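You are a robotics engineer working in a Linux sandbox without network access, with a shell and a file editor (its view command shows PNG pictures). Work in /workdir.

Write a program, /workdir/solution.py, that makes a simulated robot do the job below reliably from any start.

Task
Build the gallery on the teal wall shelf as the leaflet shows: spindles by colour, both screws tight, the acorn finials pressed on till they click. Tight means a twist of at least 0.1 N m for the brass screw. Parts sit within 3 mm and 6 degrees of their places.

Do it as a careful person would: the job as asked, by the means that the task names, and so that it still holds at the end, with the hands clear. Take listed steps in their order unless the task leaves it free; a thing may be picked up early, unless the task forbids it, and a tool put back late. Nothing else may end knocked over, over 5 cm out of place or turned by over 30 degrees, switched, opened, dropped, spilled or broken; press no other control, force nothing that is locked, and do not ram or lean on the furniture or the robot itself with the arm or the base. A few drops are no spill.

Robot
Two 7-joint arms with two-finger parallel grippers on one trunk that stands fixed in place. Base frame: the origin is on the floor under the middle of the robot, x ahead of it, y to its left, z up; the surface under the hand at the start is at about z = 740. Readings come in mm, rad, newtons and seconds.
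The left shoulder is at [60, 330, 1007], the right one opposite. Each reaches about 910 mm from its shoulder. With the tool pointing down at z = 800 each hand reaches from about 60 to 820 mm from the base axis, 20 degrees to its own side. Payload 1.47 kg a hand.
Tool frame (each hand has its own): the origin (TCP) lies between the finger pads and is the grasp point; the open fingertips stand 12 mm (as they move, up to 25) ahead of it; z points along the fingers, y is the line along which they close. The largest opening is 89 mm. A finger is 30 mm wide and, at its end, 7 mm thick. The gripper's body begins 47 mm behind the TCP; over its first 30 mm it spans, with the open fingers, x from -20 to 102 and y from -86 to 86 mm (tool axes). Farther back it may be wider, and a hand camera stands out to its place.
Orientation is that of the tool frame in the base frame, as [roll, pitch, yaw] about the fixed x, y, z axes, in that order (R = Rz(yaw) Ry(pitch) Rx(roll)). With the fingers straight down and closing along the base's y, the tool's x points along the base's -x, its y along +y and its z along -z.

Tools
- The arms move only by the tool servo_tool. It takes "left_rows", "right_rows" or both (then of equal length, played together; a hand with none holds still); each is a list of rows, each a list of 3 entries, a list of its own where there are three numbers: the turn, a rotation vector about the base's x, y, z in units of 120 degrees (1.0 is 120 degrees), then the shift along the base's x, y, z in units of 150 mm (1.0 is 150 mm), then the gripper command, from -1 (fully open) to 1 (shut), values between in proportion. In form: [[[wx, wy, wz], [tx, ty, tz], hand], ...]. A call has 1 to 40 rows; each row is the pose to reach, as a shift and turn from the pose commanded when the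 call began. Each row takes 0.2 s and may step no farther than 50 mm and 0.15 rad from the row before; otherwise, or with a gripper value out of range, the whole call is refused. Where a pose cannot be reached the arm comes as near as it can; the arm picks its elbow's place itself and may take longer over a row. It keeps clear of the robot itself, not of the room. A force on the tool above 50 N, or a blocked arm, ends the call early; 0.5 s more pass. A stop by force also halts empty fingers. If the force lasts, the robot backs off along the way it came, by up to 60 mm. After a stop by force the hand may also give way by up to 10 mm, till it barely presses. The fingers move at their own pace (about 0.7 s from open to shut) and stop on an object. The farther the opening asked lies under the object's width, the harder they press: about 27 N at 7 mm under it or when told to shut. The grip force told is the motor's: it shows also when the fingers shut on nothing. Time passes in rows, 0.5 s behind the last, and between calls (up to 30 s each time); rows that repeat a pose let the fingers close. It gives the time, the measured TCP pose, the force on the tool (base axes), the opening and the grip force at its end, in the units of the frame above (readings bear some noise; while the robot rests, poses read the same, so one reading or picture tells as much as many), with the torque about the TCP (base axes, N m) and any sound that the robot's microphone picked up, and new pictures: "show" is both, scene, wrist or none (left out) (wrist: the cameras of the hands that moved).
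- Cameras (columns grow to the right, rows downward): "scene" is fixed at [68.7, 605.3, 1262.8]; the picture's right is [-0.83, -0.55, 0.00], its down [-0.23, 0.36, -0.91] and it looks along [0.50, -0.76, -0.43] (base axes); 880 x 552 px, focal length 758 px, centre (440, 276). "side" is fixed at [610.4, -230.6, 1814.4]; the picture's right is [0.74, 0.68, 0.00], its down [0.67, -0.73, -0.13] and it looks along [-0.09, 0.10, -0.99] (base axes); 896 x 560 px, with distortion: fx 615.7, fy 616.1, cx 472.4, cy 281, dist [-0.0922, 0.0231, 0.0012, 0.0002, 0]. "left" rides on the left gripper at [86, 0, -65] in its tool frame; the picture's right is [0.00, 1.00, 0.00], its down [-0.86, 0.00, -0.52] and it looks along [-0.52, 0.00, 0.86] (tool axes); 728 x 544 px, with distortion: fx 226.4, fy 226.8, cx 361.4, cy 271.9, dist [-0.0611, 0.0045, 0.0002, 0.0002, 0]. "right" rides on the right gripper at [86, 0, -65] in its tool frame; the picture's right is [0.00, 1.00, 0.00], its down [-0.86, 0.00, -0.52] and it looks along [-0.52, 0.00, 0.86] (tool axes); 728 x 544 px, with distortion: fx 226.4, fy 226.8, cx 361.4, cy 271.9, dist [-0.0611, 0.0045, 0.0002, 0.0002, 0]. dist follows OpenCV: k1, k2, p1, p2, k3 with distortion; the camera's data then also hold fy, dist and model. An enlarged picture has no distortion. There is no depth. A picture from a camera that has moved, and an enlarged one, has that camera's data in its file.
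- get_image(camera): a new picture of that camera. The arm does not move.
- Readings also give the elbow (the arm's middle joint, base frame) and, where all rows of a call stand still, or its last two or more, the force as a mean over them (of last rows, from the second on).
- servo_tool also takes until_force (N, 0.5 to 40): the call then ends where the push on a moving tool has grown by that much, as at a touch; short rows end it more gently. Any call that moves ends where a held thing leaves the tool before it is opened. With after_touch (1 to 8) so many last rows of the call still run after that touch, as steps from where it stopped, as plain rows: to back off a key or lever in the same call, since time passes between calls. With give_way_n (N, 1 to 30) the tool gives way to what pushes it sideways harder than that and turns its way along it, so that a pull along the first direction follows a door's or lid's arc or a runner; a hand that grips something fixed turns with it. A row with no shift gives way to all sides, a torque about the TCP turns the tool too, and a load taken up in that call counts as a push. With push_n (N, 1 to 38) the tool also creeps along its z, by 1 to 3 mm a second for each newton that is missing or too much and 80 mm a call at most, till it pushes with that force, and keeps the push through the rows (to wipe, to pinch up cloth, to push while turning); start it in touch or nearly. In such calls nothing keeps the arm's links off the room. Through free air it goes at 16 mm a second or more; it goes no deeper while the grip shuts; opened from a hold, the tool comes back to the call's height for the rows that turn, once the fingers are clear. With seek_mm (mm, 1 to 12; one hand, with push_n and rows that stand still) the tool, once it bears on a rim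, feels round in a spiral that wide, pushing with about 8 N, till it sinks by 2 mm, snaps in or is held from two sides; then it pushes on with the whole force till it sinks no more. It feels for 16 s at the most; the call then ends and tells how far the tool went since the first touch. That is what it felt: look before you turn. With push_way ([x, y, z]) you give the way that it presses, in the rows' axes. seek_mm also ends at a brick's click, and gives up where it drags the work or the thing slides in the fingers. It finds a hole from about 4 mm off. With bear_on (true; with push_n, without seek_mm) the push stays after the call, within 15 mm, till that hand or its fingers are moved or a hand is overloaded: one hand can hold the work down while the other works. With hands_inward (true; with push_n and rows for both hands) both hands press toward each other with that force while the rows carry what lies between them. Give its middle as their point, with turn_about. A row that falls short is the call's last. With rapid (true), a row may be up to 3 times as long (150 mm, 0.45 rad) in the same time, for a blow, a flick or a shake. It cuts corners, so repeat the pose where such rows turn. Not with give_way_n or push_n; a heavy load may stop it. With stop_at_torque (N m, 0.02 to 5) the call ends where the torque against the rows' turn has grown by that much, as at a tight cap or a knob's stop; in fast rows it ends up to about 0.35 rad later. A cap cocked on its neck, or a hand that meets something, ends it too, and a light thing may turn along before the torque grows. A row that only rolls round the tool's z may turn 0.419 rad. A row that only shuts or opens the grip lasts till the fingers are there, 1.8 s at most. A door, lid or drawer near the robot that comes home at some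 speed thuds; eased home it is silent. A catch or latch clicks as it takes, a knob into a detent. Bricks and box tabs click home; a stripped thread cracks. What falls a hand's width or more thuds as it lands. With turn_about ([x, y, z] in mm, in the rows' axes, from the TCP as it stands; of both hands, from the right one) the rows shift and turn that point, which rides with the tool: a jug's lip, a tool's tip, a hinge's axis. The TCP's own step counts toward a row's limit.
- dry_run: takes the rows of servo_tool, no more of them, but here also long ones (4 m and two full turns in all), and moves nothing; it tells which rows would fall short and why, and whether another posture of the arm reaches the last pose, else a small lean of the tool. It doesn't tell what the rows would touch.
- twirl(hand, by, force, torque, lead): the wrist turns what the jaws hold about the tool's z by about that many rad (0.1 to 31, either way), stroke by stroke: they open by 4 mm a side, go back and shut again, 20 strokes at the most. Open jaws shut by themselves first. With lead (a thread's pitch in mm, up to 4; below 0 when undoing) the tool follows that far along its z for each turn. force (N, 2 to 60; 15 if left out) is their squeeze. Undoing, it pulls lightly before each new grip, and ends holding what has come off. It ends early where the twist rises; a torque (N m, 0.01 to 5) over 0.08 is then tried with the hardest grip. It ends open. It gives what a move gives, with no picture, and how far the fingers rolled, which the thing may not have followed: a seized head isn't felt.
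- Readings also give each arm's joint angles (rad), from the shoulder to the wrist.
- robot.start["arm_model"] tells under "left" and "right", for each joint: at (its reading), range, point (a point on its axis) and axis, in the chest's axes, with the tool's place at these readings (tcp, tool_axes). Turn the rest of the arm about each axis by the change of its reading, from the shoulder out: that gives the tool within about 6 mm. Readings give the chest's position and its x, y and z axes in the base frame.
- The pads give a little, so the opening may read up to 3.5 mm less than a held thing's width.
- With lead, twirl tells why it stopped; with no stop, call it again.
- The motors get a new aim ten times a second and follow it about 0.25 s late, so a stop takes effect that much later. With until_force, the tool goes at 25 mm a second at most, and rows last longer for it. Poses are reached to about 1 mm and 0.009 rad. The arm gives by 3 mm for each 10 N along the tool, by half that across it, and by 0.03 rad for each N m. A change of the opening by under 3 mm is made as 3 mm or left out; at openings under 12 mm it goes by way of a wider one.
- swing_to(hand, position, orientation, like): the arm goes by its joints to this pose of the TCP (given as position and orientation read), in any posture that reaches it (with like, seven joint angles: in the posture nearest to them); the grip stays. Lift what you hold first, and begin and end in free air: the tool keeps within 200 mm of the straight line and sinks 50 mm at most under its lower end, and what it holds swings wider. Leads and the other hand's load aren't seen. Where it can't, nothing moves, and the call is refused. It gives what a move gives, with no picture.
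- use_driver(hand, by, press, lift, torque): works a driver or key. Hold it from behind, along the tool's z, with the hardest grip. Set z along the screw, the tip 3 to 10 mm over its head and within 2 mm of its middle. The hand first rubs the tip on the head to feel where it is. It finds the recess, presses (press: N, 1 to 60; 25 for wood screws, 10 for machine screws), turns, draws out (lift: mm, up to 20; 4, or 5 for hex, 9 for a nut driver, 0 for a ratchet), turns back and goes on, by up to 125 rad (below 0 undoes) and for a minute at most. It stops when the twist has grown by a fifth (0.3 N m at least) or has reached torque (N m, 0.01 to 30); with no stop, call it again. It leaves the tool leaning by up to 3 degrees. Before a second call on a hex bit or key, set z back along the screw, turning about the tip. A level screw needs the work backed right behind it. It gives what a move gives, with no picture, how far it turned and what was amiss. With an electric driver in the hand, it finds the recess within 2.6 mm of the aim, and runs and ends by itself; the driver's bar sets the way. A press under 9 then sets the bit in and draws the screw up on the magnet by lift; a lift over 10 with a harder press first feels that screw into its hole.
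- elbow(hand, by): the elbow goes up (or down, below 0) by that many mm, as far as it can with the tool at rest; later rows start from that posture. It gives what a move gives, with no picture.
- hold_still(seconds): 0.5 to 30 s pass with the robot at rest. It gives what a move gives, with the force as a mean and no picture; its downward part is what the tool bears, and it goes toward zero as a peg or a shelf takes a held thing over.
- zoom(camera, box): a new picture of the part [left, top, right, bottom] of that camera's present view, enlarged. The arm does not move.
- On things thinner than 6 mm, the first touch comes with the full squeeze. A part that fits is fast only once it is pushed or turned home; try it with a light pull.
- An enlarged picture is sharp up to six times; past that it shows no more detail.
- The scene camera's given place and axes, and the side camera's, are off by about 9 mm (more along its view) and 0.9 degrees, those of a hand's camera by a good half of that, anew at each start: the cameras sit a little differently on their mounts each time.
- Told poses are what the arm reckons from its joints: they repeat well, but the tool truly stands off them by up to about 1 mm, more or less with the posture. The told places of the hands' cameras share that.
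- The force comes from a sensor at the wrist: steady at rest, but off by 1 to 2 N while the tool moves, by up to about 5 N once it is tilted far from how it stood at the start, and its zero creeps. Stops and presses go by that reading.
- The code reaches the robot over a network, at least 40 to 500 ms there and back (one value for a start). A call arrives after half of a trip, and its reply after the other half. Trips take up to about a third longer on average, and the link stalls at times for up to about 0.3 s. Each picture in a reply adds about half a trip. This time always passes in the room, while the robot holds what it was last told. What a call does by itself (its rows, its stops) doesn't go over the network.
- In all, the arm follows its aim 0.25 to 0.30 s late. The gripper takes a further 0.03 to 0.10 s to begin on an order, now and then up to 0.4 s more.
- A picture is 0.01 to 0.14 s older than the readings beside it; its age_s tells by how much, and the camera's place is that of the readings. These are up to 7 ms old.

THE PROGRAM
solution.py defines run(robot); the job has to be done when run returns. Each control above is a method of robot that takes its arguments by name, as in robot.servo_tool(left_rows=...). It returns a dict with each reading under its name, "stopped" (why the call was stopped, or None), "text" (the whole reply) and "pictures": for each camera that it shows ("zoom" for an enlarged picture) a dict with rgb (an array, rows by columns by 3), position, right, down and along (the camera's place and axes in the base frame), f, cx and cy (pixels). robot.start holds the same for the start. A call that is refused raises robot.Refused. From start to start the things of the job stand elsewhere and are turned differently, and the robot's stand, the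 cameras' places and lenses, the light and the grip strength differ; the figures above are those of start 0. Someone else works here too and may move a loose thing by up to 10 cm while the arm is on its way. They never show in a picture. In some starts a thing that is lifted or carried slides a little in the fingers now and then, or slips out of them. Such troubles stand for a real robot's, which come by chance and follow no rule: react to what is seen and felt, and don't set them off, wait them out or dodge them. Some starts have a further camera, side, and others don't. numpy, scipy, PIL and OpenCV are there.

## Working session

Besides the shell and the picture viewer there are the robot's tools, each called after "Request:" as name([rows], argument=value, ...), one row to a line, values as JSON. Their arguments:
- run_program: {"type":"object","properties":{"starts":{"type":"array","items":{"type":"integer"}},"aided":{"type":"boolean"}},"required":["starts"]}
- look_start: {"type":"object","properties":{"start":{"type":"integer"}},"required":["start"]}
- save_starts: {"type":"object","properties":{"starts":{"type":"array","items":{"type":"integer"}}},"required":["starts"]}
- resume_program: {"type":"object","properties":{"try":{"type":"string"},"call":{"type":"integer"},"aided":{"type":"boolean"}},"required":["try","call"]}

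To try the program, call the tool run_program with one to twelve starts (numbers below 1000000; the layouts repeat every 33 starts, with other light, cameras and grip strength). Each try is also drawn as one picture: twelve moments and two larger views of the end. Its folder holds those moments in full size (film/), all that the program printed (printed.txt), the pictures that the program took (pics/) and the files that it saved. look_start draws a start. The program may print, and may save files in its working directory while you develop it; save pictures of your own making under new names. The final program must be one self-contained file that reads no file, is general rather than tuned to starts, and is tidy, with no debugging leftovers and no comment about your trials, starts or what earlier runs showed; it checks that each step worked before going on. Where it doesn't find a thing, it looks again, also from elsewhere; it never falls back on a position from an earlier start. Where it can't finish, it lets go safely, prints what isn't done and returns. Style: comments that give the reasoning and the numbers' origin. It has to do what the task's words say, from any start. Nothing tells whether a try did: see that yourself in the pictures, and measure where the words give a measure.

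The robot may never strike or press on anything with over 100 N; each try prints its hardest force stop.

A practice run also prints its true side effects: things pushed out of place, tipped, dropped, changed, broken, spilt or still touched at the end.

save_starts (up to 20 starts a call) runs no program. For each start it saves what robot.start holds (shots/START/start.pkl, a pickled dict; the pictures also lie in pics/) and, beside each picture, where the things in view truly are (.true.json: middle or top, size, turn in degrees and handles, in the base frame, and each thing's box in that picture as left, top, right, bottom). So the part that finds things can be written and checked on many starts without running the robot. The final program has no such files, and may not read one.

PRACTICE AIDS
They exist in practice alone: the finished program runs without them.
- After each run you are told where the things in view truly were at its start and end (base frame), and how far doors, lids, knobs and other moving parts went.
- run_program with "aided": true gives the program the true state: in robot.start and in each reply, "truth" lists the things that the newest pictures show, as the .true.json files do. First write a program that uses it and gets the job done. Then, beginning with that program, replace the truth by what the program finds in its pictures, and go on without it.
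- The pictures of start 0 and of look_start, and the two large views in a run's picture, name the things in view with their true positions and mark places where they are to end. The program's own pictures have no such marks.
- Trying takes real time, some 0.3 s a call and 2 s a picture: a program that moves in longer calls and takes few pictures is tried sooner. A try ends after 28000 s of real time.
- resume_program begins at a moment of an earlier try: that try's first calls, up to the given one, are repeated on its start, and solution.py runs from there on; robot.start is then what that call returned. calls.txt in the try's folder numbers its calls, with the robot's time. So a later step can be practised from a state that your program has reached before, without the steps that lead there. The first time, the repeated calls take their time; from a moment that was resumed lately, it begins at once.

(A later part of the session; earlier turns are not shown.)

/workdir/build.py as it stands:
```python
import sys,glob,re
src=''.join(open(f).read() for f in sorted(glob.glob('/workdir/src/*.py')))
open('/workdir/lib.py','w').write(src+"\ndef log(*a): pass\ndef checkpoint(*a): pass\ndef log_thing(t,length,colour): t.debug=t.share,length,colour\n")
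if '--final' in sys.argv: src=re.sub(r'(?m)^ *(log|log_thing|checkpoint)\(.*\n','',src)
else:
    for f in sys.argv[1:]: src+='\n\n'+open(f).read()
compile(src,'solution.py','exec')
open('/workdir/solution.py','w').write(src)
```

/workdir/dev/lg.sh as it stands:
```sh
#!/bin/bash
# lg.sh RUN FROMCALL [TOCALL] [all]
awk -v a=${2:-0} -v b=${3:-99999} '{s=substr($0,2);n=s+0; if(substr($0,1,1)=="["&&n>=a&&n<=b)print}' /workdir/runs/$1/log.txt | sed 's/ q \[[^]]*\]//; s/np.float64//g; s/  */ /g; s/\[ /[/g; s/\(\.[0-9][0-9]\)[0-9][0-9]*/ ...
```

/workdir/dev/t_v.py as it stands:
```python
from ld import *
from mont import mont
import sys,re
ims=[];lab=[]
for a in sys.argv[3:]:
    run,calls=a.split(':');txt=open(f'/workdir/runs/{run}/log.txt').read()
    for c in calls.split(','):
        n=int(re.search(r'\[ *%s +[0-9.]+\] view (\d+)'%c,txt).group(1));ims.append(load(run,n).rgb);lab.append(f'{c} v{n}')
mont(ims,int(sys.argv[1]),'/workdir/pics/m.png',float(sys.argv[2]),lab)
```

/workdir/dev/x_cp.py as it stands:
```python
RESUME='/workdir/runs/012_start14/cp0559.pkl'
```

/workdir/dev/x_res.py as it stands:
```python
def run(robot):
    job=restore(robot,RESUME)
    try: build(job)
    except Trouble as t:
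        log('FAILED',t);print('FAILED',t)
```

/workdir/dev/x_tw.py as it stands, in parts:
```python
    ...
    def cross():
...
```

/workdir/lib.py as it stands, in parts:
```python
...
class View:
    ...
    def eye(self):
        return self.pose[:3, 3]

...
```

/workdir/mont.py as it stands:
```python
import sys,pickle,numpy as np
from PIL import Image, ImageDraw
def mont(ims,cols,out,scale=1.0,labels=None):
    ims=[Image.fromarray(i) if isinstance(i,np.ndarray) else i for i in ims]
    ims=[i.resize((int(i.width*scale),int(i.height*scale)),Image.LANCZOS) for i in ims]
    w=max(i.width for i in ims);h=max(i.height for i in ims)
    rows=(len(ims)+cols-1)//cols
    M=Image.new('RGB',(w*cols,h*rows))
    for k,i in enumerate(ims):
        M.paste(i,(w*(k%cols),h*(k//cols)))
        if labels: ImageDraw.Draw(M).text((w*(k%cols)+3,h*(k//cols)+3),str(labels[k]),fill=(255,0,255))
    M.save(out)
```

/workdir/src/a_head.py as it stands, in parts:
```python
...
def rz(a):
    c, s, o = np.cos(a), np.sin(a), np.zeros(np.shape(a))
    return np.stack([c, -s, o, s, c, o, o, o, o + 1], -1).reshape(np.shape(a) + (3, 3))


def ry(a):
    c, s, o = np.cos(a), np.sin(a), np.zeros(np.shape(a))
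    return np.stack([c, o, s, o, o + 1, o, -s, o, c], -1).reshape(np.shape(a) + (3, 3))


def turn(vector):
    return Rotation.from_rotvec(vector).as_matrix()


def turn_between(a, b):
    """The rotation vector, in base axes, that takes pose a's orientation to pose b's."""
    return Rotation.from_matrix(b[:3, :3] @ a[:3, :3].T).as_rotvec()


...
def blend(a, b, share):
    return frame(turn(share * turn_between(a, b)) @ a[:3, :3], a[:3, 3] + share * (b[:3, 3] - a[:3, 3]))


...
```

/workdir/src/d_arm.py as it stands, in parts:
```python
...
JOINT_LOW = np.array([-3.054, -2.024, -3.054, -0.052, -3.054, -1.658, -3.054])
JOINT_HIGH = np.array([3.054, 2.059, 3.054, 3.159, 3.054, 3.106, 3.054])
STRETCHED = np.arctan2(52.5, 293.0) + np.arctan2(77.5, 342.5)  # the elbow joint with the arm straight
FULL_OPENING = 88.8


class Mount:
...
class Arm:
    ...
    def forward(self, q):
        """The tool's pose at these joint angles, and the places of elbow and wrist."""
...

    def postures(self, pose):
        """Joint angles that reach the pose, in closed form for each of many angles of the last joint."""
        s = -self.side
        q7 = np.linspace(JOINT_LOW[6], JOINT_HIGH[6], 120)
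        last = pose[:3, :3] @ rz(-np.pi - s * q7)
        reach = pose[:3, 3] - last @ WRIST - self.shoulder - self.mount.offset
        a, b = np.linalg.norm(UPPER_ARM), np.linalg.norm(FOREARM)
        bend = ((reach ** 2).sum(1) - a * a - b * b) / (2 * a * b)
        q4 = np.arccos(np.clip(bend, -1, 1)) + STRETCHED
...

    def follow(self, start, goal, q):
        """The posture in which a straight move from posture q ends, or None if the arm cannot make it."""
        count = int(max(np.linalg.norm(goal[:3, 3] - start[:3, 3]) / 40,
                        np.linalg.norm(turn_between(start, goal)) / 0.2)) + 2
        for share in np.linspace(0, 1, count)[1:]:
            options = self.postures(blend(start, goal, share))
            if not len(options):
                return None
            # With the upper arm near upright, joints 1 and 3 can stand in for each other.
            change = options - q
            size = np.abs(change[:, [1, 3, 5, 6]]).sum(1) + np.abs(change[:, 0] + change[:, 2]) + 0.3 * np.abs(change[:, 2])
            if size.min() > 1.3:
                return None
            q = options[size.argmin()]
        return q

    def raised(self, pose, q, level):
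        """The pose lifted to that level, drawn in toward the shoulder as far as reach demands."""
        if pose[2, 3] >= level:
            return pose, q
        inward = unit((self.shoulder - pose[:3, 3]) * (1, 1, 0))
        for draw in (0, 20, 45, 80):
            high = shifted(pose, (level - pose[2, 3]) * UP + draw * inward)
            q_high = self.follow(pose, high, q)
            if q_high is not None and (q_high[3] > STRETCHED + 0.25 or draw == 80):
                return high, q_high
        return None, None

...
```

```bash
cd /workdir; W=200 dev/lg.sh 019_start14 559 2000 | head -230
```

```text
561 CHECKPOINT 561 15 cpu 0
567 seat [0.99 205.13] [-0.2 0.27 -0.12] [-0.01 2.33 -0.41]
569 r sv 5 {'until_force': 2.5} p [608.5 -212. 880.3] yaw 14 tilt -0 w 22.8 0.1 F [-0.6 -0.1 0.8] T [0.03 -0.07 0.02] STOP5 force
569 touch [0.35 0.56 -0.06] yaw 14 tilt -0
573 r sv 12 {'stop_at_torque': 0.07} p [608.1 -213.5 880.6] yaw -101 tilt 0 w 10.8 27.6 F [-0.2 0.1 -0.2] T [0.02 -0.12 0.01] 
575 stroke True False 10.8 [('sq', 797, 177), ('br', 851, 41)]
580 r sv 12 {'stop_at_torque': 0.07} p [608.1 -213.3 880.2] yaw -57 tilt 0 w 10.8 28.1 F [-0.5 -0.2 0.3] T [0.04 -0.02 0. ] STOP11 the torque grew by the amount asked; the commanded pose is 
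582 stroke True True 10.8 [('sq', 797, 180), ('br', 850, -143)]
587 r sv 4 {'stop_at_torque': 0.07} p [608.1 -212.4 880.9] yaw -21 tilt 0 w 10.3 28.0 F [0.2 -0.5 -0.1] T [-0.05 -0.12 0.02] 
589 stroke True False 10.3 [('sq', 797, 177), ('br', 850, 149)]
594 r sv 12 {'stop_at_torque': 0.07} p [608.9 -212.4 880.5] yaw -101 tilt -0 w 10.8 27.5 F [-0.8 -0.8 0.7] T [0.01 -0.13 0.02] 
596 stroke True False 10.8 [('sq', 797, 177), ('br', 850, -80)]
601 r sv 12 {'stop_at_torque': 0.07} p [608.2 -212.1 880.9] yaw -101 tilt 0 w 10.8 27.6 F [-0.2 -0.5 -0.1] T [0. -0.1 0.02] 
603 stroke True False 10.8 [('sq', 797, 177), ('br', 849, 51)]
608 r sv 12 {'stop_at_torque': 0.07} p [608.3 -212.6 881. ] yaw -101 tilt 0 w 10.3 27.7 F [-0.7 -0.3 -0.2] T [0. -0.09 0.01] 
610 stroke True False 10.3 [('sq', 797, 177), ('br', 848, -178)]
615 r sv 12 {'stop_at_torque': 0.07} p [608.1 -212.9 881.5] yaw -101 tilt 0 w 10.3 28.0 F [-0.5 0. 0.8] T [-0.01 -0.13 0. ] 
617 stroke True False 10.3 [('sq', 797, 177), ('br', 848, -42)]
622 r sv 12 {'stop_at_torque': 0.07} p [608.4 -212.8 880.6] yaw -101 tilt -0 w 10.3 27.5 F [-0.5 -0.2 -0.1] T [0.04 -0.12 0.01] 
624 stroke True False 10.3 [('sq', 797, 177), ('br', 847, 89)]
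629 r sv 12 {'stop_at_torque': 0.07} p [608.4 -212.7 881.3] yaw -101 tilt 0 w 10.8 28.3 F [-0.6 0. 0.8] T [0.02 -0.14 0. ] 
631 stroke True False 10.8 [('sq', 797, 177), ('br', 846, -139)]
636 r sv 12 {'stop_at_torque': 0.07} p [608.6 -212.5 880.9] yaw -101 tilt 0 w 10.3 28.1 F [-0.3 0.1 0.2] T [0.01 -0.15 0.01] 
638 stroke True False 10.3 [('sq', 797, 177), ('br', 846, -8)]
643 r sv 12 {'stop_at_torque': 0.07} p [608. -211.8 883.3] yaw 43 tilt 0 w 0.0 22.1 F [-0.9 0.4 3.6] T [0. -0.08 0. ] STOP6 the torque grew by the amount asked; the commanded pose is 
645 stroke True True 0.0 [('sq', 796, 177), ('br', 845, -94)]
650 r sv 4 {'stop_at_torque': 0.07} p [608.1 -213.8 880.4] yaw 44 tilt 0 w 10.8 27.8 F [-0.3 0.4 0.8] T [0.02 -0.11 0. ] STOP2 the torque grew by the amount asked; the commanded pose is 
652 stroke True True 10.8 [('sq', 796, 177), ('br', 845, -101)]
659 stroke True False 10.3 [('sq', 797, 176), ('br', 845, -112)]
661 CHECKPOINT 661 15 cpu 5
668 seat [1. 211.49] [1.51 -0.39 -0.42] [-0.63 0.17 -4.68]
670 l sv 5 {'until_force': 2.5} p [609.2 56.8 880.6] yaw -28 tilt 0 w 23.2 0.1 F [-0.2 -0.2 1.4] T [0.06 -0.02 0. ] STOP5 force
670 touch [-0.11 0.03 0.56] yaw -28 tilt -0
674 l sv 12 {'stop_at_torque': 0.07} p [609.5 56.9 880.8] yaw -143 tilt 0 w 10.3 28.0 F [-0.3 -0.5 1. ] T [0.01 0. 0.01] 
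676 stroke True False 10.3 [('sq', 797, 177), ('br', 851, -67)]
681 l sv 12 {'stop_at_torque': 0.07} p [609.7 56.9 881.2] yaw -142 tilt 0 w 10.8 27.7 F [-0.2 -0.3 0.9] T [0.01 -0.02 0. ] 
683 stroke True False 10.8 [('sq', 797, 177), ('br', 850, 64)]
688 l sv 12 {'stop_at_torque': 0.07} p [609. 56.9 880.7] yaw -143 tilt 0 w 10.8 27.5 F [-0.2 -0.4 0.4] T [0.03 -0.01 0.01] 
690 stroke True False 10.8 [('sq', 797, 177), ('br', 850, -165)]
695 l sv 12 {'stop_at_torque': 0.07} p [609. 57. 881.2] yaw -143 tilt -0 w 10.8 28.1 F [-0.6 -0.4 0.5] T [0.01 -0.03 0. ] 
697 stroke True False 10.8 [('sq', 797, 177), ('br', 849, -33)]
702 l sv 12 {'stop_at_torque': 0.07} p [609.7 56.9 880.8] yaw -47 tilt -0 w 10.8 27.9 F [-0.4 0.3 0.5] T [0.05 0.01 -0.01] STOP9 the torque grew by the amount asked; the commanded pose is n 
704 stroke True True 10.8 [('sq', 797, -177), ('br', 849, -166)]
709 l sv 4 {'stop_at_torque': 0.07} p [609.1 56.6 880.6] yaw -62 tilt -0 w 10.8 28.0 F [-0.6 -0.1 0.4] T [-0.01 -0.02 0. ] 
711 stroke True False 10.8 [('sq', 796, 177), ('br', 848, 126)]
716 l sv 12 {'stop_at_torque': 0.07} p [608.6 56.7 880.5] yaw -143 tilt -0 w 10.8 28.4 F [-0.3 -0.4 0.4] T [0.05 -0.02 0. ] 
718 stroke True False 10.8 [('sq', 796, 176), ('br', 848, -103)]
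723 l sv 12 {'stop_at_torque': 0.07} p [608.8 57.2 880.7] yaw -142 tilt -0 w 10.8 27.8 F [-0.1 -0.1 0.3] T [0.05 -0.01 0. ] 
725 stroke True False 10.8 [('sq', 796, 176), ('br', 847, 27)]
730 l sv 12 {'stop_at_torque': 0.07} p [608.8 56.6 881.2] yaw -143 tilt -0 w 10.3 27.9 F [-0.2 0. 0.3] T [0. 0. 0.] 
732 stroke True False 10.3 [('sq', 797, 176), ('br', 846, 157)]
737 l sv 12 {'stop_at_torque': 0.07} p [609.1 56.8 880.8] yaw -143 tilt -0 w 10.3 27.7 F [-0.1 0. 0.2] T [0.03 -0.01 0. ] 
739 stroke True False 10.3 [('sq', 797, 176), ('br', 846, -72)]
744 l sv 12 {'stop_at_torque': 0.07} p [608.8 56.9 880.6] yaw -52 tilt 0 w 10.3 27.4 F [-0.4 0.3 0.4] T [0.06 0. -0.02] STOP9 the torque grew by the amount asked; the commanded pose is n 
746 stroke True True 10.3 [('sq', 796, 176), ('br', 845, 151)]
751 l sv 4 {'stop_at_torque': 0.07} p [609.3 56.5 880.6] yaw -10 tilt 0 w 10.3 27.6 F [-0.1 0.4 0.1] T [0.02 -0.02 0. ] STOP3 the torque grew by the amount asked; the commanded pose is n 
753 stroke True True 10.3 [('sq', 796, 176), ('br', 845, 148)]
760 stroke True False 10.3 [('sq', 797, 176), ('br', 845, 141)]
762 CHECKPOINT 762 15 cpu 8
769 inspect screwdriver [722.11 -369.41 765.5 ] [0.02 -1. 0. ] [0.51 468.21 1. ] moved [0.39 -0.52 0.02]
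769 plan right Hold 1.7 [722.99 -421.65 776.17] yaw -89 tilt 0 45 -> [608.36 -212.83 856.49] yaw -60 tilt 90
773 approach [722.03 -369.41 765.57] [0.02 -1. -0. ] 0.47 0.22
773 TROUBLE the screwdriver is not under the fingers
773 CHECKPOINT 773 15 cpu 10
778 inspect screwdriver [723.35 -362.97 762.03] [-0. -1. 0.05] [0.84 467.23 1. ] moved [1.32 6.44 -3.54]
778 plan right Hold 1.6 [723.19 -415.15 775.42] yaw -90 tilt -0 45 -> [608.36 -212.83 856.49] yaw 90 tilt 87
782 approach [723.32 -363.06 761.04] [-0. -1. 0.06] 0.92 1.76
783 r sv 6 {'until_force': 4} p [723.4 -415.5 775.1] yaw -90 tilt 0 w 45.3 0.1 F [-0.7 -0.2 0.2] T [0.04 -0.1 0. ] 
784 picked [-155.05 0.1 20.07] [1. 0. -0.06] [-0.7 -0.1 0.4]
791 driver 0.80 [-153.87 -0.18 21.04] [1. 0. -0.07]
791 head 0.94 [-0.11 -0.53 -0. ]
791 swings [((2.8), -14, 62), ((3.6), -18, 48), ((5.5), -22, 34), ((4.6), 72, 48), ((5.0), 68, 34)] [-1.19 0.45 1.71 2.5 -2.38 1.29 2.34]
797 driver 0.74 [-152.98 0.23 22.06] [1. -0. -0.08]
797 head 0.92 [-0.07 -1.08 -0.01]
799 r sv 7 {'until_force': 4} p [600. -211.6 1012.9] yaw -14 tilt 86 w 33.1 27.9 F [-0.2 -0.6 0.2] T [-0.1 -0.05 0. ] STOP6 force
799 tip at [1.55 -0.55 -0.8 ]
800 r sv 22 {'push_n': 8, 'push_way': [0, 0, -1], 'stop_at_torque': 0.25} p [602.9 -205.9 1012. ] yaw -49 tilt 86 w 33.1 27.7 F [-0.2 -0.4 -0.2] T [-0.01 0.02 0.04] STOP13 the torque grew by the amoun
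800 swung STOP13 the torque grew by the amount asked; the commanded pose is now the measured one [1.09 -0.76 -1.66] [-0.01 0.02 0.04] [-0.2 -0.4 -0.2]
801 unloaded [0.05 -0.02 0.07] [0.1 -0.4 0.1]
804 lifted [0.06 0.04 0.05] [-0.3 -0.2 -0.5] [('sq', 796, 177), ('br', 845, -124)]
807 driver 0.84 [-152.12 0.01 21.15] [1. 0. -0.08]
807 head 0.95 [-0.07 -0.75 -0. ]
809 TURNED 15.66 15.66 True [('sq', 796, 177), ('br', 845, -124)]
814 driver 0.83 [-151.8 0.2 20.63] [1. 0. -0.08]
814 head 0.92 [0.6 -0.9 -0. ]
814 swings [((3.9), 52, 48), ((5.0), 48, 34)] [-0.1 0.67 0.64 2.12 -0.5 -0.93 -0.13]
817 REFUSED swing_to swing_to was refused: it found no way there; nothing moved
822 driver 0.76 [-147.66 0.35 18.79] [1. -0. -0.07]
822 head 0.93 [1.24 -1. -0. ]
824 r sv 7 {'until_force': 4} p [603.7 50.5 1012.9] yaw 51 tilt 86 w 33.1 27.6 F [-0.7 0.1 -0.6] T [0.05 -0.06 -0.1 ] STOP3 force
824 tip at [-0.15 -0.35 4.74]
825 r sv 17 {'push_n': 8, 'push_way': [0, 0, -1], 'stop_at_torque': 0.25} p [602.1 54. 1011.7] yaw 32 tilt 86 w 33.1 28.1 F [-1.1 -0.4 -0.1] T [-0.05 -0.07 -0.07] STOP8 the torque grew by the amount a
825 swung STOP8 the torque grew by the amount asked; the commanded pose is now the measured one [1.07 0.57 3.6 ] [-0.05 -0.07 -0.07] [-1.1 -0.4 -0.1]
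826 unloaded [-0.02 -0.03 -0.05] [-1. -0.5 0. ]
829 lifted [0.02 -0.03 -0.06] [-1. -0.2 -1. ] [('sq', 796, 176), ('br', 845, 136)]
832 driver 0.76 [-143.81 -0.27 17.47] [1. 0. -0.08]
832 head 0.93 [0.86 -1.31 -0. ]
834 TURNED 4.40 4.40 True [('sq', 796, 176), ('br', 845, 136)]
834 swings [((4.5), -17, 34), ((7.3), 81, 62), ((6.8), 73, 34)] [1.08 0.53 -0.17 1.75 -1.66 1.21 2.28]
837 REFUSED swing_to swing_to was refused: it found no way there; nothing moved
842 driver 0.80 [-143.68 -0.01 17.45] [1. 0. -0.08]
842 head 0.92 [0.6 -0.93 -0. ]
850 r sv 16 {'until_force': 3} p [724. -415.8 775.5] yaw -90 tilt 0 w 33.1 27.5 F [-0.7 -0.1 -0.1] T [-0.01 -0.09 0. ] STOP16 force
850 peck 0 [0.6 -0.3 0.2] [-0.7 -0.1 -0.1]
852 TROUBLE the right hand did not arrive: out of reach
852 CHECKPOINT 852 15 cpu 24
857 inspect screwdriver [723.32 -362.45 762.09] [-0. -1. 0.05] [0.8 425.28 1. ] moved [-0.67 12.1 -4.12]
857 plan right Hold 1.8 [723.21 -414.6 775.59] yaw -90 tilt 0 45 -> [607.79 57.17 856.49] yaw 0 tilt 87
861 approach [723.29 -362.78 761.2 ] [-0. -1. 0.05] 0.88 1.33
862 r sv 6 {'until_force': 4} p [723.1 -414.6 776. ] yaw -90 tilt 0 w 45.3 0.0 F [-0.7 -0.2 0.4] T [0.04 -0.1 -0.01] 
863 picked [-154.42 -1.14 19.65] [1. 0. -0.05] [-0.6 -0.3 0.5]
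868 driver 0.83 [-151.49 -1.89 22.22] [1. 0.01 -0.09]
868 head 0.95 [0.84 -0.83 -0.01]
873 r sv 16 {'until_force': 3} p [722.6 -414.4 775.7] yaw -90 tilt 0 w 33.1 27.6 F [-0.4 -0.2 0.3] T [0.03 -0.1 -0.01] STOP16 force
873 peck 0 [0.1 0.2 0.2] [-0.4 -0.2 0.3]
875 TROUBLE the arm has no room to swing the screwdriver
875 CHECKPOINT 875 15 cpu 29
880 inspect screwdriver [722.4 -361.54 762.11] [-0.01 -1. 0.08] [0.78 462.69 1. ] moved [-0.72 3.76 -0.12]
880 plan right Hold 1.6 [722.06 -413.68 777.01] yaw -90 tilt -0 45 -> [607.79 57.17 856.49] yaw -15 tilt 85
884 approach [722.35 -362.98 761.14] [-0.01 -1. 0.05] 0.92 4.22
884 plan right Hold 1.7 [722.02 -415.16 774.55] yaw -90 tilt 0 45 -> [607.79 57.17 856.49] yaw 0 tilt 87
888 approach [722.38 -362.96 760.78] [-0.01 -1. 0.06] 0.96 1.05
889 r sv 6 {'until_force': 4} p [722.3 -415.1 775.3] yaw -90 tilt -0 w 45.3 0.0 F [-0.6 0. 0.4] T [0.01 -0.09 -0.01] 
890 picked [-154.73 -0.46 20.64] [1. 0. -0.06] [-0.9 -0.4 0.1]
895 driver 0.82 [-151.49 -0.37 20.24] [1. 0. -0.08]
895 head 0.96 [0.63 -0.69 -0. ]
900 r sv 16 {'until_force': 3} p [721.8 -415.3 774.6] yaw -90 tilt -0 w 33.1 27.5 F [-0.5 -0.2 0.3] T [0.04 -0.07 0. ] STOP16 force
900 peck 0 [0. -0.1 -0.1] [-0.5 -0.2 0.3]
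902 TROUBLE the arm has no room to swing the screwdriver
902 CHECKPOINT 902 15 cpu 34
907 inspect screwdriver [720.82 -362.21 762.55] [-0. -1. 0.06] [0.77 463.05 1. ] moved [-1.09 3.95 -0.12]
907 plan right Hold 1.7 [720.59 -414.42 776.56] yaw -90 tilt -0 45 -> [607.79 57.17 856.49] yaw 75 tilt 86
911 approach [720.9 -363.08 761.45] [-0.01 -1. 0.05] 0.92 2.33
911 plan right Hold 1.7 [720.64 -415.24 774.93] yaw -90 tilt 0 45 -> [607.79 57.17 856.49] yaw 0 tilt 87
915 approach [721.02 -363.16 760.99] [-0. -1. 0.06] 0.87 0.86
916 r sv 6 {'until_force': 4} p [720.7 -414.9 774.1] yaw -90 tilt -0 w 45.3 0.2 F [-0.6 -0.1 -0.2] T [0.01 -0.07 0. ] 
917 picked [-154.24 0.1 20.14] [1. 0. -0.06] [-1. -0.3 0. ]
922 driver 0.81 [-153.66 -0.32 21.68] [1. 0. -0.08]
922 head 0.94 [0.26 -0.98 -0. ]
927 r sv 16 {'until_force': 3} p [721.2 -414.8 775.2] yaw -90 tilt -0 w 33.1 27.6 F [-0.6 -0.4 -0.1] T [0.06 -0.09 -0.01] STOP16 force
927 peck 0 [0.2 0.1 0.6] [-0.6 -0.4 -0.1]
929 TROUBLE the arm has no room to swing the screwdriver
929 CHECKPOINT 929 15 cpu 39
934 inspect screwdriver [720.51 -362.44 761.84] [-0. -1. 0.07] [0.77 464.84 1. ] moved [-0.81 1.06 -0.14]
934 plan right Hold 1.7 [720.4 -414.62 775.95] yaw -90 tilt -0 45 -> [607.79 57.17 856.49] yaw 75 tilt 86
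938 approach [720.45 -363.16 761.17] [-0. -1. 0.05] 0.92 2.01
938 plan right Hold 1.7 [720.33 -415.31 774.68] yaw -90 tilt 0 45 -> [607.79 57.17 856.49] yaw 0 tilt 87
942 approach [720.49 -363.16 760.74] [-0. -1. 0.06] 0.94 1.13
943 r sv 6 {'until_force': 4} p [720.2 -415.5 774.7] yaw -90 tilt 0 w 45.3 0.2 F [-0.1 0.1 0.2] T [0. 0. -0.01] 
944 picked [-154.94 -0.71 20.05] [1. 0. -0.06] [-0.4 -0.2 0.2]
949 driver 0.82 [-154.55 -0.81 21.46] [1. 0.01 -0.08]
949 head 0.94 [0.67 -0.84 -0. ]
949 swings [((6.1), 54, 62), ((8.1), 50, 48), ((5.0), 46, 34)] [0.14 0.58 0.42 2.15 -0.33 -1. -0.08]
951 REFUSED swing_to swing_to was refused: it found no way there; nothing moved
954 REFUSED swing_to swing_to was refused: it found no way there; nothing moved
955 REFUSED swing_to swing_to was refused: it found no way there; nothing moved
961 driver 0.76 [-153.19 -0.42 20.76] [1. 0. -0.08]
961 head 0.95 [1.23 -0.77 -0. ]
963 r sv 7 {'until_force': 4} p [602.9 50.7 1012.4] yaw 45 tilt 86 w 33.1 27.8 F [-0.7 0.5 0.8] T [0.04 0. -0.09] STOP6 force
963 tip at [0.55 0.32 -1.41]
964 r sv 12 {'push_n': 8, 'push_way': [0, 0, -1], 'stop_at_torque': 0.25} p [600.9 53.1 1011.7] yaw 25 tilt 86 w 33.1 27.7 F [-0.7 0. 1. ] T [0. -0.02 -0.03] STOP8 the torque grew by the amount asked;
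964 swung STOP8 the torque grew by the amount asked; the commanded pose is now the measured one [1.07 0.09 -2.06] [0. -0.02 -0.03] [-0.7 0. 1. ]
965 unloaded [0.07 0.05 -0.06] [-1.1 0.3 0.4]
968 lifted [0.01 0. -0.02] [-0.5 0. -0.8] [('sq', 796, 176), ('br', 845, 129)]
971 driver 0.78 [-152.75 -0.76 20.1 ] [1. 0.01 -0.08]
971 head 0.92 [0.98 -1.02 -0. ]
973 TURNED 7.83 7.83 True [('sq', 796, 176), ('br', 845, 129)]
973 swings [((7.9), 42, 48)] [-0.44 0.46 1.08 2.06 2.99 0.6 2.85]
976 driver 0.73 [-148.63 -0.66 18.8 ] [1. 0.01 -0.08]
976 head 0.92 [1.11 -1.1 -0. ]
978 r sv 7 {'until_force': 4} p [603.7 51.7 1012.5] yaw 42 tilt 86 w 33.1 27.8 F [-1.1 -0.3 -0.3] T [0. 0.05 -0.05] STOP4 force
978 tip at [0.67 0.56 3.39]
979 r sv 17 {'push_n': 8, 'push_way': [0, 0, -1], 'stop_at_torque': 0.25} p [602.1 54.6 1011.8] yaw 18 tilt 86 w 33.1 27.6 F [-0.4 0.1 0. ] T [-0.08 0.04 -0.06] STOP9 the torque grew by the amount ask
979 swung STOP9 the torque grew by the amount asked; the commanded pose is now the measured one [0.87 0.38 2.7 ] [-0.08 0.04 -0.06] [-0.4 0.1 0. ]
980 unloaded [0.07 0.07 -0.02] [-0.7 0.4 0.2]
983 lifted [0.02 -0.01 -0.02] [-0.6 -0.1 -0.9] [('sq', 796, 176), ('br', 845, 123)]
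986 driver 0.75 [-152.39 -0.9 18.51] [1. 0.01 -0.07]
986 head 0.93 [0.92 -1.06 -0. ]
988 TURNED 7.05 14.88 True [('sq', 796, 176), ('br', 845, 123)]
994 r sv 16 {'until_force': 3} p [720.9 -415.7 774.6] yaw -90 tilt 0 w 33.1 28.3 F [-0.4 0.1 0.6] T [-0.03 -0.07 0. ] STOP16 force
994 peck 0 [0.7 -0.2 -0.2] [-0.4 0.1 0.6]
996 CHECKPOINT 996 15 cpu 48
1001 inspect finial [543.05 -449.68 759.45] [-0.13 0.99 -0.08] [0.96 149.57 0.44] moved [-0.21 -0.42 -0.01]
1001 plan right Hold 3.2 [542.43 -444.96 776.32] yaw 97 tilt -5 33.2 -> [608.36 -212.83 855.49] yaw 75 tilt 90
1005 approach [542.98 -449.73 758.2 ] [-0.13 0.99 -0.07] 0.99 1.37
1006 r sv 5 {'until_force': 4} p [542.4 -445. 776. ] yaw 98 tilt -5 w 33.1 0.1 F [-0.4 -0.1 0.4] T [0.03 -0.03 0.01] 
1007 picked [-17.84 -0.02 18.38] [1. -0. -0.01] [-0.2 0. 0.4]
1014 settled [-0.08 0.13 0.09] [5.39 0.11 0.48]
1014 held [1. 0.94 0.55 0.5 0.4 0.47 0.94 0.93 0.45 0.52 0.48] [-0.7 0.02 0.19] [0.01 -0.53 -0.37]
1014 seat [0.77 175.52] [0.42 -0.58 -0.17] [0.47 0.07 -1.18]
1017 settled [0.15 0.24 0.14] [-0.62 0.35 -0.54]
1017 held [0.99 0.92 0.47 0.44 0.39 0.34 0.92 0.94 0.45 0.4 0.42] [-0.2 0.02 0.16] [-0. -0.46 -0.23]
1017 seat [0.67 86.01] [-0.62 -0.83 -0.03] [0.15 -0.07 0.23]
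1019 r sv 9 {'until_force': 22} p [604.9 -230.6 869.9] yaw 75 tilt 91 w 20.7 27.9 F [-0.9 -0.3 13.5] T [0.18 -0.06 -0.16] ['heard: snap']
1019 peck 0 [1.94 1.07 -4.16] [-0.9 -0.3 13.5]
1019 INSERTED finial [2.05 1.28 -3.92] [-0.9 -0.3 13.5] snap
1023 seat [0.96 174.09] [1.27 -1.22 -0.19] [-0.02 -0.49 0.06]
1023 SEATED? finial 1.00 129 [0.11 0.43 -0.4 ] [0.48 -0.27 -0.06]
1023 CHECKPOINT 1023 16 cpu 54
1031 inspect finial [625.15 -483.42 754.09] [-0.68 0.6 0.43] [0.98 127.47 0.48] moved [-0.67 -0.02 -1.05]
1031 plan right Hold 5.3 [617.45 -480.72 770.47] yaw -48 tilt 64 33.2 -> [607.79 57.17 855.49] yaw 60 tilt 0
1038 approach [625.3 -483.17 754.91] [-0.67 0.61 0.42] 0.94 0.87
1039 r sv 5 {'until_force': 4} p [618.2 -480.8 770.4] yaw -48 tilt 64 w 33.6 0.1 F [0.1 -0.4 0.6] T [0.1 0.09 0.03] 
1040 picked [-11.73 -0.03 27.46] [-0. -0. -1.] [0.5 0. 1.3]
1047 settled [0.43 -0.1 -0.12] [-0.4 -0.24 -2.3 ]
1047 held [0.97 0.94 0.94 0.76 0.49 0.48 0.94 0.23 0.34 0.42 0.44] [-0.53 -0.03 0.86] [-0.29 -0.24 -0. ]
1047 seat [0.93 246.41] [1.37 -0.57 -0.07] [0.14 -1.63 1.85]
1050 settled [-0.02 0.01 0.04] [-0.29 0.09 -2.31]
1050 held [1. 0.94 0.94 0.71 0.46 0.38 0.94 0.46 0.3 0.37 0.32] [-0.31 0.02 0.31] [-0.22 0.07 0.02]
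1050 seat [1. 93.46] [1.58 -0.58 0.04] [-0.05 0.07 0.91]
1052 r sv 9 {'until_force': 22} p [617.1 69.2 883.4] yaw 60 tilt 1 w 20.0 28.3 F [-2. -0.2 12.2] T [-0.04 0.09 -0.02] 
1052 peck 0 [1.32 1.76 -0.75] [-2. -0.2 12.2]
1052 INSERTED finial [1.61 1.89 -0.86] [-2. -0.2 12.2] None
1054 NO CLICK
1056 seat [1. 136.99] [1.01 -0.8 -0.12] [-0.07 0.12 0.78]
1056 SEATED? finial 0.37 66 [1.12 0.15 -0.92] [0.06 -0.33 -0.05]
1056 CHECKPOINT 1056 17 cpu 58
```

View /workdir/runs/019_start14/film.png

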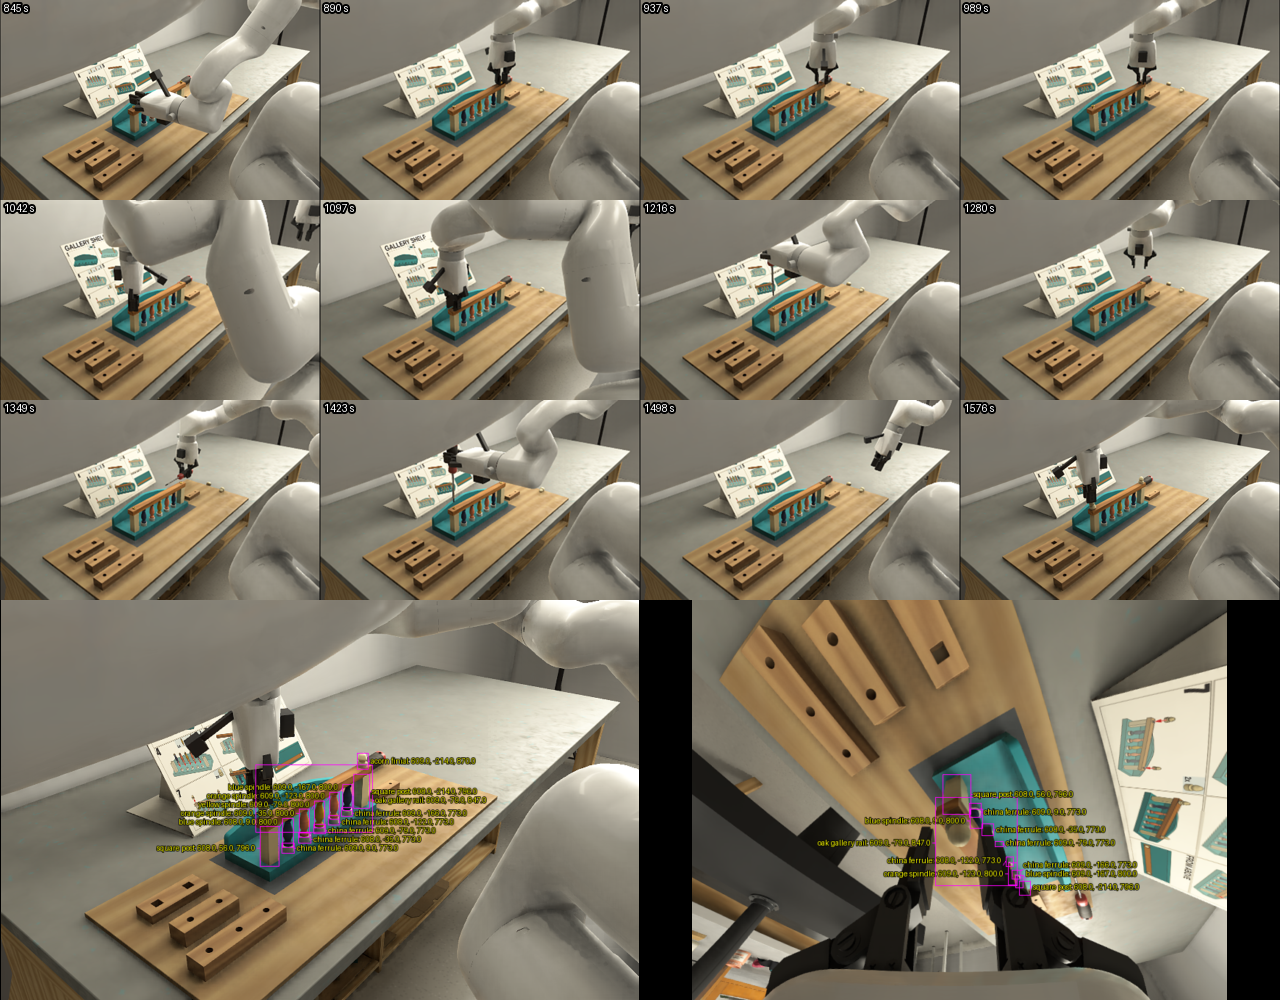

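```bash
cd /workdir; W=230 dev/lg.sh 019_start14 1014 1060 all | cut -c1-230; cd dev; python3 t_v.py 2 0.7 019_start14:1047,1050,1056,1023
```

```text
1014 view 214 right f 640
1014 settled [-0.08 0.13 0.09] [5.39 0.11 0.48]
1014 held [1. 0.94 0.55 0.5 0.4 0.47 0.94 0.93 0.45 0.52 0.48] [-0.7 0.02 0.19] [0.01 -0.53 -0.37]
1014 seat [0.77 175.52] [0.42 -0.58 -0.17] [0.47 0.07 -1.18]
1015 r sv 3 p [604.4 -231.1 882. ] yaw 75 tilt 90 w 20.7 27.5 F [-1. 0. 0.1] T [-0.01 0.01 -0.12] 
1017 view 215 right f 691
1017 settled [0.15 0.24 0.14] [-0.62 0.35 -0.54]
1017 held [0.99 0.92 0.47 0.44 0.39 0.34 0.92 0.94 0.45 0.4 0.42] [-0.2 0.02 0.16] [-0. -0.46 -0.23]
1017 seat [0.67 86.01] [-0.62 -0.83 -0.03] [0.15 -0.07 0.23]
1018 r sv 1 p [603.6 -231.8 879.9] yaw 75 tilt 91 w 20.7 28.0 F [-1.4 0.1 0. ] T [0.01 0. -0.19] 
1019 r sv 9 {'until_force': 22} p [604.9 -230.6 869.9] yaw 75 tilt 91 w 20.7 27.9 F [-0.9 -0.3 13.5] T [0.18 -0.06 -0.16] ['heard: snap']
1019 peck 0 [1.94 1.07 -4.16] [-0.9 -0.3 13.5]
1019 INSERTED finial [2.05 1.28 -3.92] [-0.9 -0.3 13.5] snap
1020 r sv 1 p [604.9 -230.6 870. ] yaw 75 tilt 91 w 29.7 0.0 F [-1. 0. 0.6] T [-0.03 0.01 -0.13] 
1021 r sv 3 p [603. -232. 907.7] yaw 75 tilt 90 w 29.7 0.0 F [-1.1 0.1 -0.1] T [0.03 0. -0.16] 
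1023 view 216 right f 947
1023 seat [0.96 174.09] [1.27 -1.22 -0.19] [-0.02 -0.49 0.06]
1023 SEATED? finial 1.00 129 [0.11 0.43 -0.4 ] [0.48 -0.27 -0.06]
1023 CHECKPOINT 1023 16 cpu 54
1024 r sv 2 p [603.1 -232.1 963. ] yaw 75 tilt 90 w 29.7 0.0 F [-1. -0.3 0.2] T [0. 0.01 -0.14] 
1025 r swing_to p [589.4 -352.5 893.9] yaw 68 tilt 50 w 29.7 0.1 F [-0.8 -0.1 0.3] T [0. -0.05 -0.08] 
1026 r swing_to p [582.8 -525.9 963.7] yaw 45 tilt 19 w 29.7 0.0 F [-1. -0.1 0.1] T [0.01 -0.12 -0.02] 
1027 r sv 3 p [582. -525.6 882.1] yaw 45 tilt 19 w 29.7 0.0 F [-0.3 -0.1 0.2] T [0.02 -0.02 -0.01] 
1029 view 217 right f 396
1031 view 218 right f 1337
1031 inspect finial [625.15 -483.42 754.09] [-0.68 0.6 0.43] [0.98 127.47 0.48] moved [-0.67 -0.02 -1.05]
1031 plan right Hold 5.3 [617.45 -480.72 770.47] yaw -48 tilt 64 33.2 -> [607.79 57.17 855.49] yaw 60 tilt 0
1032 r sv 1 p [582.1 -525.5 882.5] yaw 45 tilt 19 w 33.6 0.0 F [-0.4 -0.1 0.1] T [0.02 -0.03 -0.01] 
1033 r sv 3 p [582.6 -525.8 958.3] yaw 45 tilt 19 w 33.6 0.0 F [-0.6 0.4 0. ] T [-0.04 -0.06 -0.03] 
1034 r swing_to p [563.5 -588.6 815.6] yaw -23 tilt 17 w 33.6 0.0 F [-0.5 -0.1 0.1] T [0.02 -0.05 0.03] 
1035 r swing_to p [617.7 -481.2 958.3] yaw -48 tilt 64 w 33.6 0.2 F [0.2 -0.2 0.2] T [0.04 0.04 0. ] 
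1036 r sv 5 p [617.1 -480.7 807.8] yaw -48 tilt 64 w 33.6 0.0 F [-0.1 0.2 0.3] T [0.03 0.04 -0.01] 
1038 view 219 right f 1125
1038 approach [625.3 -483.17 754.91] [-0.67 0.61 0.42] 0.94 0.87
1039 r sv 5 {'until_force': 4} p [618.2 -480.8 770.4] yaw -48 tilt 64 w 33.6 0.1 F [0.1 -0.4 0.6] T [0.1 0.09 0.03] 
1040 r sv 1 p [618.1 -480.9 770.7] yaw -48 tilt 64 w 20.0 28.0 F [0.5 0. 1.3] T [0.1 0.1 -0.01] 
1040 picked [-11.73 -0.03 27.46] [-0. -0. -1.] [0.5 0. 1.3]
1041 r sv 4 p [617.5 -480.6 810.7] yaw -48 tilt 64 w 20.0 28.1 F [0.2 0. 0.3] T [0.05 0.07 -0.02] 
1042 r sv 6 p [617.5 -481.2 1011. ] yaw -48 tilt 64 w 20.0 27.6 F [0. 0.2 0.4] T [0.03 0.05 -0.02] 
1043 r swing_to p [743.2 -234.5 928.6] yaw -15 tilt 39 w 20.0 27.9 F [0.3 0. 0.2] T [0.04 0.06 -0.01] 
1044 r swing_to p [597.3 56.2 1010.5] yaw 60 tilt -0 w 20.0 27.8 F [-0.6 0.1 0.3] T [-0.01 -0.09 0. ] 
1045 r sv 4 p [613.7 67. 906.1] yaw 60 tilt -0 w 20.0 27.8 F [-0.5 -0.1 -0.1] T [0.01 -0.06 0. ] 
1047 view 220 right f 782
1047 settled [0.43 -0.1 -0.12] [-0.4 -0.24 -2.3 ]
1047 held [0.97 0.94 0.94 0.76 0.49 0.48 0.94 0.23 0.34 0.42 0.44] [-0.53 -0.03 0.86] [-0.29 -0.24 -0. ]
1047 seat [0.93 246.41] [1.37 -0.57 -0.07] [0.14 -1.63 1.85]
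1048 r sv 3 p [615.2 67.1 891.6] yaw 60 tilt 0 w 20.0 28.3 F [-0.9 0. 0.3] T [-0.01 -0.11 0.01] 
1050 view 221 right f 887
1050 settled [-0.02 0.01 0.04] [-0.29 0.09 -2.31]
1050 held [1. 0.94 0.94 0.71 0.46 0.38 0.94 0.46 0.3 0.37 0.32] [-0.31 0.02 0.31] [-0.22 0.07 0.02]
1050 seat [1. 93.46] [1.58 -0.58 0.04] [-0.05 0.07 0.91]
1051 r sv 1 p [615.8 67.8 890.8] yaw 60 tilt 0 w 20.0 27.5 F [-0.2 0. 0.2] T [0. -0.01 0.01] 
1052 r sv 9 {'until_force': 22} p [617.1 69.2 883.4] yaw 60 tilt 1 w 20.0 28.3 F [-2. -0.2 12.2] T [-0.04 0.09 -0.02] 
1052 peck 0 [1.32 1.76 -0.75] [-2. -0.2 12.2]
1052 INSERTED finial [1.61 1.89 -0.86] [-2. -0.2 12.2] None
1053 r sv 1 p [617. 69.2 883.1] yaw 60 tilt 1 w 29.2 0.1 F [-0.3 -0.2 0.3] T [0.05 -0.02 0.01] 
1054 r sv 3 p [615.3 67.1 914.3] yaw 60 tilt 0 w 29.2 0.0 F [-0.6 -0.2 0.1] T [0.03 -0.07 0. ] 
1054 NO CLICK
1056 view 222 right f 1340
1056 seat [1. 136.99] [1.01 -0.8 -0.12] [-0.07 0.12 0.78]
1056 SEATED? finial 0.37 66 [1.12 0.15 -0.92] [0.06 -0.33 -0.05]
1056 CHECKPOINT 1056 17 cpu 58
```

View /workdir/pics/m.png

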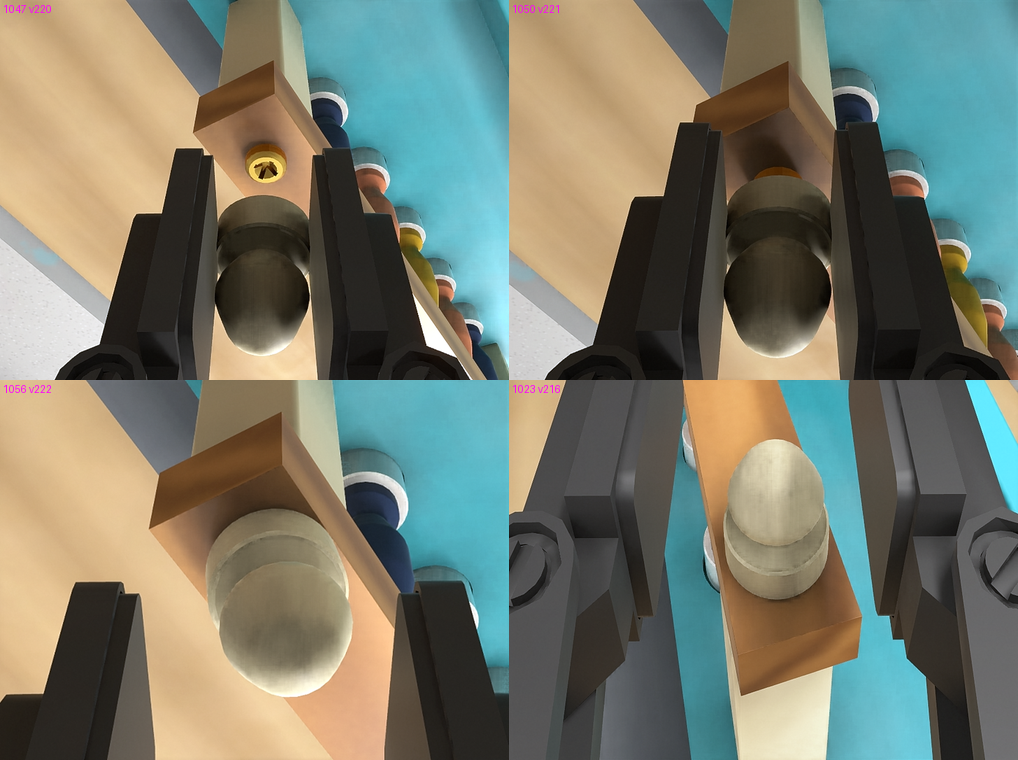

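```bash
cd /workdir; cat dev/ld.py | head -60; grep -n "^\[84[2-6]" runs/019_start14/log.txt | cut -c1-330; python3 - <<'E'
import re
s=open('/workdir/src/d_arm.py').read()
old=s[s.index("    def follow(self, start, goal, q):"):s.index("    def raised(self")]
new='''    def follow(self, start, goal, q):
        """The posture in which a straight move from posture q ends, or None if the arm cannot make it."""
        count = int(max(np.linalg.norm(goal[:3, 3] - start[:3, 3]) / 30,
                        np.linalg.norm(turn_between(start, goal)) / 0.15)) + 2
        for share in np.linspace(0, 1, count)[1:]:
            target, before = blend(start, goal, share), q
            for _ in range(8):
                pose, jacobian = self.jacobian(q)
                error = np.r_[(target[:3, 3] - pose[:3, 3]) / LEVER, turn_between(pose, target)]
                if np.linalg.norm(error) < 0.002:
                    break
                q = q + jacobian.T @ np.linalg.solve(jacobian @ jacobian.T + 3e-4 * np.eye(6), error)
                q = np.clip(q, JOINT_LOW + 0.04, JOINT_HIGH - 0.04)
            else:
                return None
            if np.abs(q - before).max() > 0.7:  # too near a singular posture
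                return None
        return q

'''
s=s.replace(old,new)
s=s.replace('''    def postures(self, pose):''','''    def jacobian(self, q):
        """The tool's pose, and for each joint (columns) the tool's shift in levers and its turn."""
        pose, elbow, wrist = self.forward(q)
        links = itertools.accumulate((ry(a) if i % 2 else rz(-self.side * a) for i, a in enumerate(q)), np.matmul)
        axes = np.array([link[:, 1] if i % 2 else -self.side * link[:, 2] for i, link in enumerate(links)])
        points = np.repeat([self.shoulder + self.mount.offset, elbow, wrist, pose[:3, 3]], (3, 1, 2, 1), 0)
        return pose, np.vstack([np.cross(axes, pose[:3, 3] - points).T / LEVER, axes.T])

    def postures(self, pose):''')
s=s.replace("FULL_OPENING = 88.8\n","FULL_OPENING = 88.8\nLEVER = 400.0  # a shift by this much weighs like a turn by one radian\n")
open('/workdir/src/d_arm.py','w').write(s)
E
python3 build.py dev/hooks.py dev/x_res.py dev/x_cp.py; cat dev/t_plan.py
```

```text
import pickle,glob,types,cv2,numpy as np
import lib
from lib import *
np.set_printoptions(precision=2,suppress=True,linewidth=200)
@functools.lru_cache(None)
def gains_of(i,name): return white_balance(pickle.load(open(f'/workdir/shots/{i}/start.pkl','rb'))['pictures'][name]['rgb'])
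def load(run,n):
    d=pickle.load(open(f'/workdir/runs/{run}/v{n:03d}.pkl','rb'))
    m=Mount(d['gains'] if 'gains' in d else gains_of(int(run.split('start')[1]),d['name']));m.correction,m.offset=d['correction'],d['offset']
    arm=types.SimpleNamespace(mount=m,told_pose=d['tool'],opening=d['opening'],camera=d['camera'] if 'camera' in d else inverse(d['tool'])@camera_pose(d['pic']))
    v=View(dict(d['pic'],rgb=cv2.imdecode(d['jpg'],1)),arm);v.truth=d['truth'];v.name=d['name'];v.n=n
    return v
def draw(v,items,im=None):
    im=v.rgb.copy() if im is None else im
    for it in items:
        shape,pose=it[:2];col=it[2] if len(it)>2 else (255,0,0)
        P,T,_=v.outline(shape,pose)
        for a,b in zip(v.project(P-T*.3),v.project(P+T*.3)): cv2.line(im,tuple((a*16).astype(int).tolist()),tuple((b*16).astype(int).tolist()),col,1,cv2.LINE_AA,4)
    return im
def shelf_of(run): return pickle.load(open(f'/workdir/runs/{run}/shelf.pkl','rb'))
SV=[7,8,9,10,17,18,19,20]
def mosaic(views,shelf,z,xr=(-260,300),yr=(-540,540),step=0.6):
    X,Y=np.meshgrid(np.arange(xr[1],xr[0],-step),np.arange(yr[1],yr[0],-step),indexing='ij')
    G=apply(shelf,np.stack([X,Y,0*X+z],-1));best=np.full(X.shape,1e9);out=np.zeros(X.shape+(3,),np.uint8)
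    for v in views:
        d=np.linalg.norm((G-v.eye)[...,:2],axis=-1);px=v.project(G);d[~v.shows(G)|(px[...,1]>470)]+=1e9
        m=d<best;out[m]=sample(v.rgb,px)[m];best=np.minimum(best,d)
    return out
def gridded(im,xr,yr,step,every=50):
    im=im.copy()
    for x in range(-1000,1000,every):
        r=int((xr[1]-x)/step)
        if 0<=r<im.shape[0]: im[r,::3]=(255,0,255);cv2.putText(im,str(x),(2,r-2),0,.4,(255,0,255))
        c=int((yr[1]-x)/step)
        if 0<=c<im.shape[1]: im[::3,c]=(255,0,255);cv2.putText(im,str(x),(c+2,12),0,.4,(255,0,255))
    return im
303:[842 1256.8] view 183 right f 875
304:[842 1256.8] driver 0.80 [-143.68   -0.01   17.45] [ 1.    0.   -0.08]
305:[842 1256.8] head 0.9261352086550148 [ 0.6  -0.93 -0.  ]
306:[843 1259.2]    r servo_tool 3  p [ 603.    57.8 1013. ] yaw -18 tilt 86 w 33.1 28.0 F [-0.8 -0.2  4. ] T [0.01 0.07 0.05] q [ 0.76  0.51  0.22  1.76 -1.79  1.36  2.25]  
307:[844 1260.1]    r servo_tool 1  p [ 603.3   58.3 1012.9] yaw -18 tilt 86 w 33.1 27.9 F [-2.  -1.9  9.7] T [-0.26  0.22  0.05] q [ 0.76  0.52  0.22  1.75 -1.79  1.36  2.25]  
308:[845 1261.4]    r servo_tool 3  p [ 602.9   58.6 1035.1] yaw -18 tilt 85 w 33.1 28.0 F [-0.3 -0.1 -0.7] T [0.02 0.02 0.03] q [ 0.76  0.48  0.23  1.75 -1.77  1.34  2.21]  
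309:[846 1262.3]    r servo_tool 1  p [ 603.1   58.4 1042.8] yaw -18 tilt 85 w 33.1 28.1 F [-0.4 -0.4 -0.8] T [0.03 0.01 0.07] q [ 0.76  0.47  0.23  1.74 -1.76  1.35  2.19]  
from mkworld import *
for i in sys.argv[1:]:
    w=world_of('009_start'+i);arms=arms_of(int(i));print('start',i,w.shelf[:3,3]);T=0;out=[]
    for step in leaflet_steps(w.shelf):
        for k in dict.fromkeys(s.kind for s in step):
            for t in w.loose(k):
                t0=time.time();free=[s for s in step if s.kind is k and s.thing is None];e=plan(arms,t,free,w);T+=time.time()-t0
                head=f'  {k.name:14s} {(t.middle-w.shelf[:3,3]).round()} tilt {np.arccos(t.pose[2,2])/DEG:3.0f}'
                if e is not None and not e.seat.entry:
                    print(head,'RELAY',e.arm.name[0],'%.1f'%e.cost,type(e.hold).__name__,yt(e.pick),'open',e.opening,'->',(e.seat.pose[:3,3]-w.shelf[:3,3]).round(),yt(e.place))
                    t.pose=e.seat.pose;t.set_aside=True;e=plan(arms,t,free,w);head='      then'
                if e is None or not e.seat.entry:
                    print(head,'NO PLAN');s=[s for s in step if s.kind is k and s.thing is None][0]
                else:
                    s=e.seat
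                    if len(sys.argv)==2 or e.cost>4.5: print(head,e.arm.name[0],'%.1f'%e.cost,yt(e.pick),'open',e.opening,'->',(s.pose[1,3]-w.shelf[1,3]).round(),yt(e.place),e.q_pick,e.q_place)
                s.thing=t;t.seat=s;t.pose=s.pose
    print('  time %.0f'%T)
```

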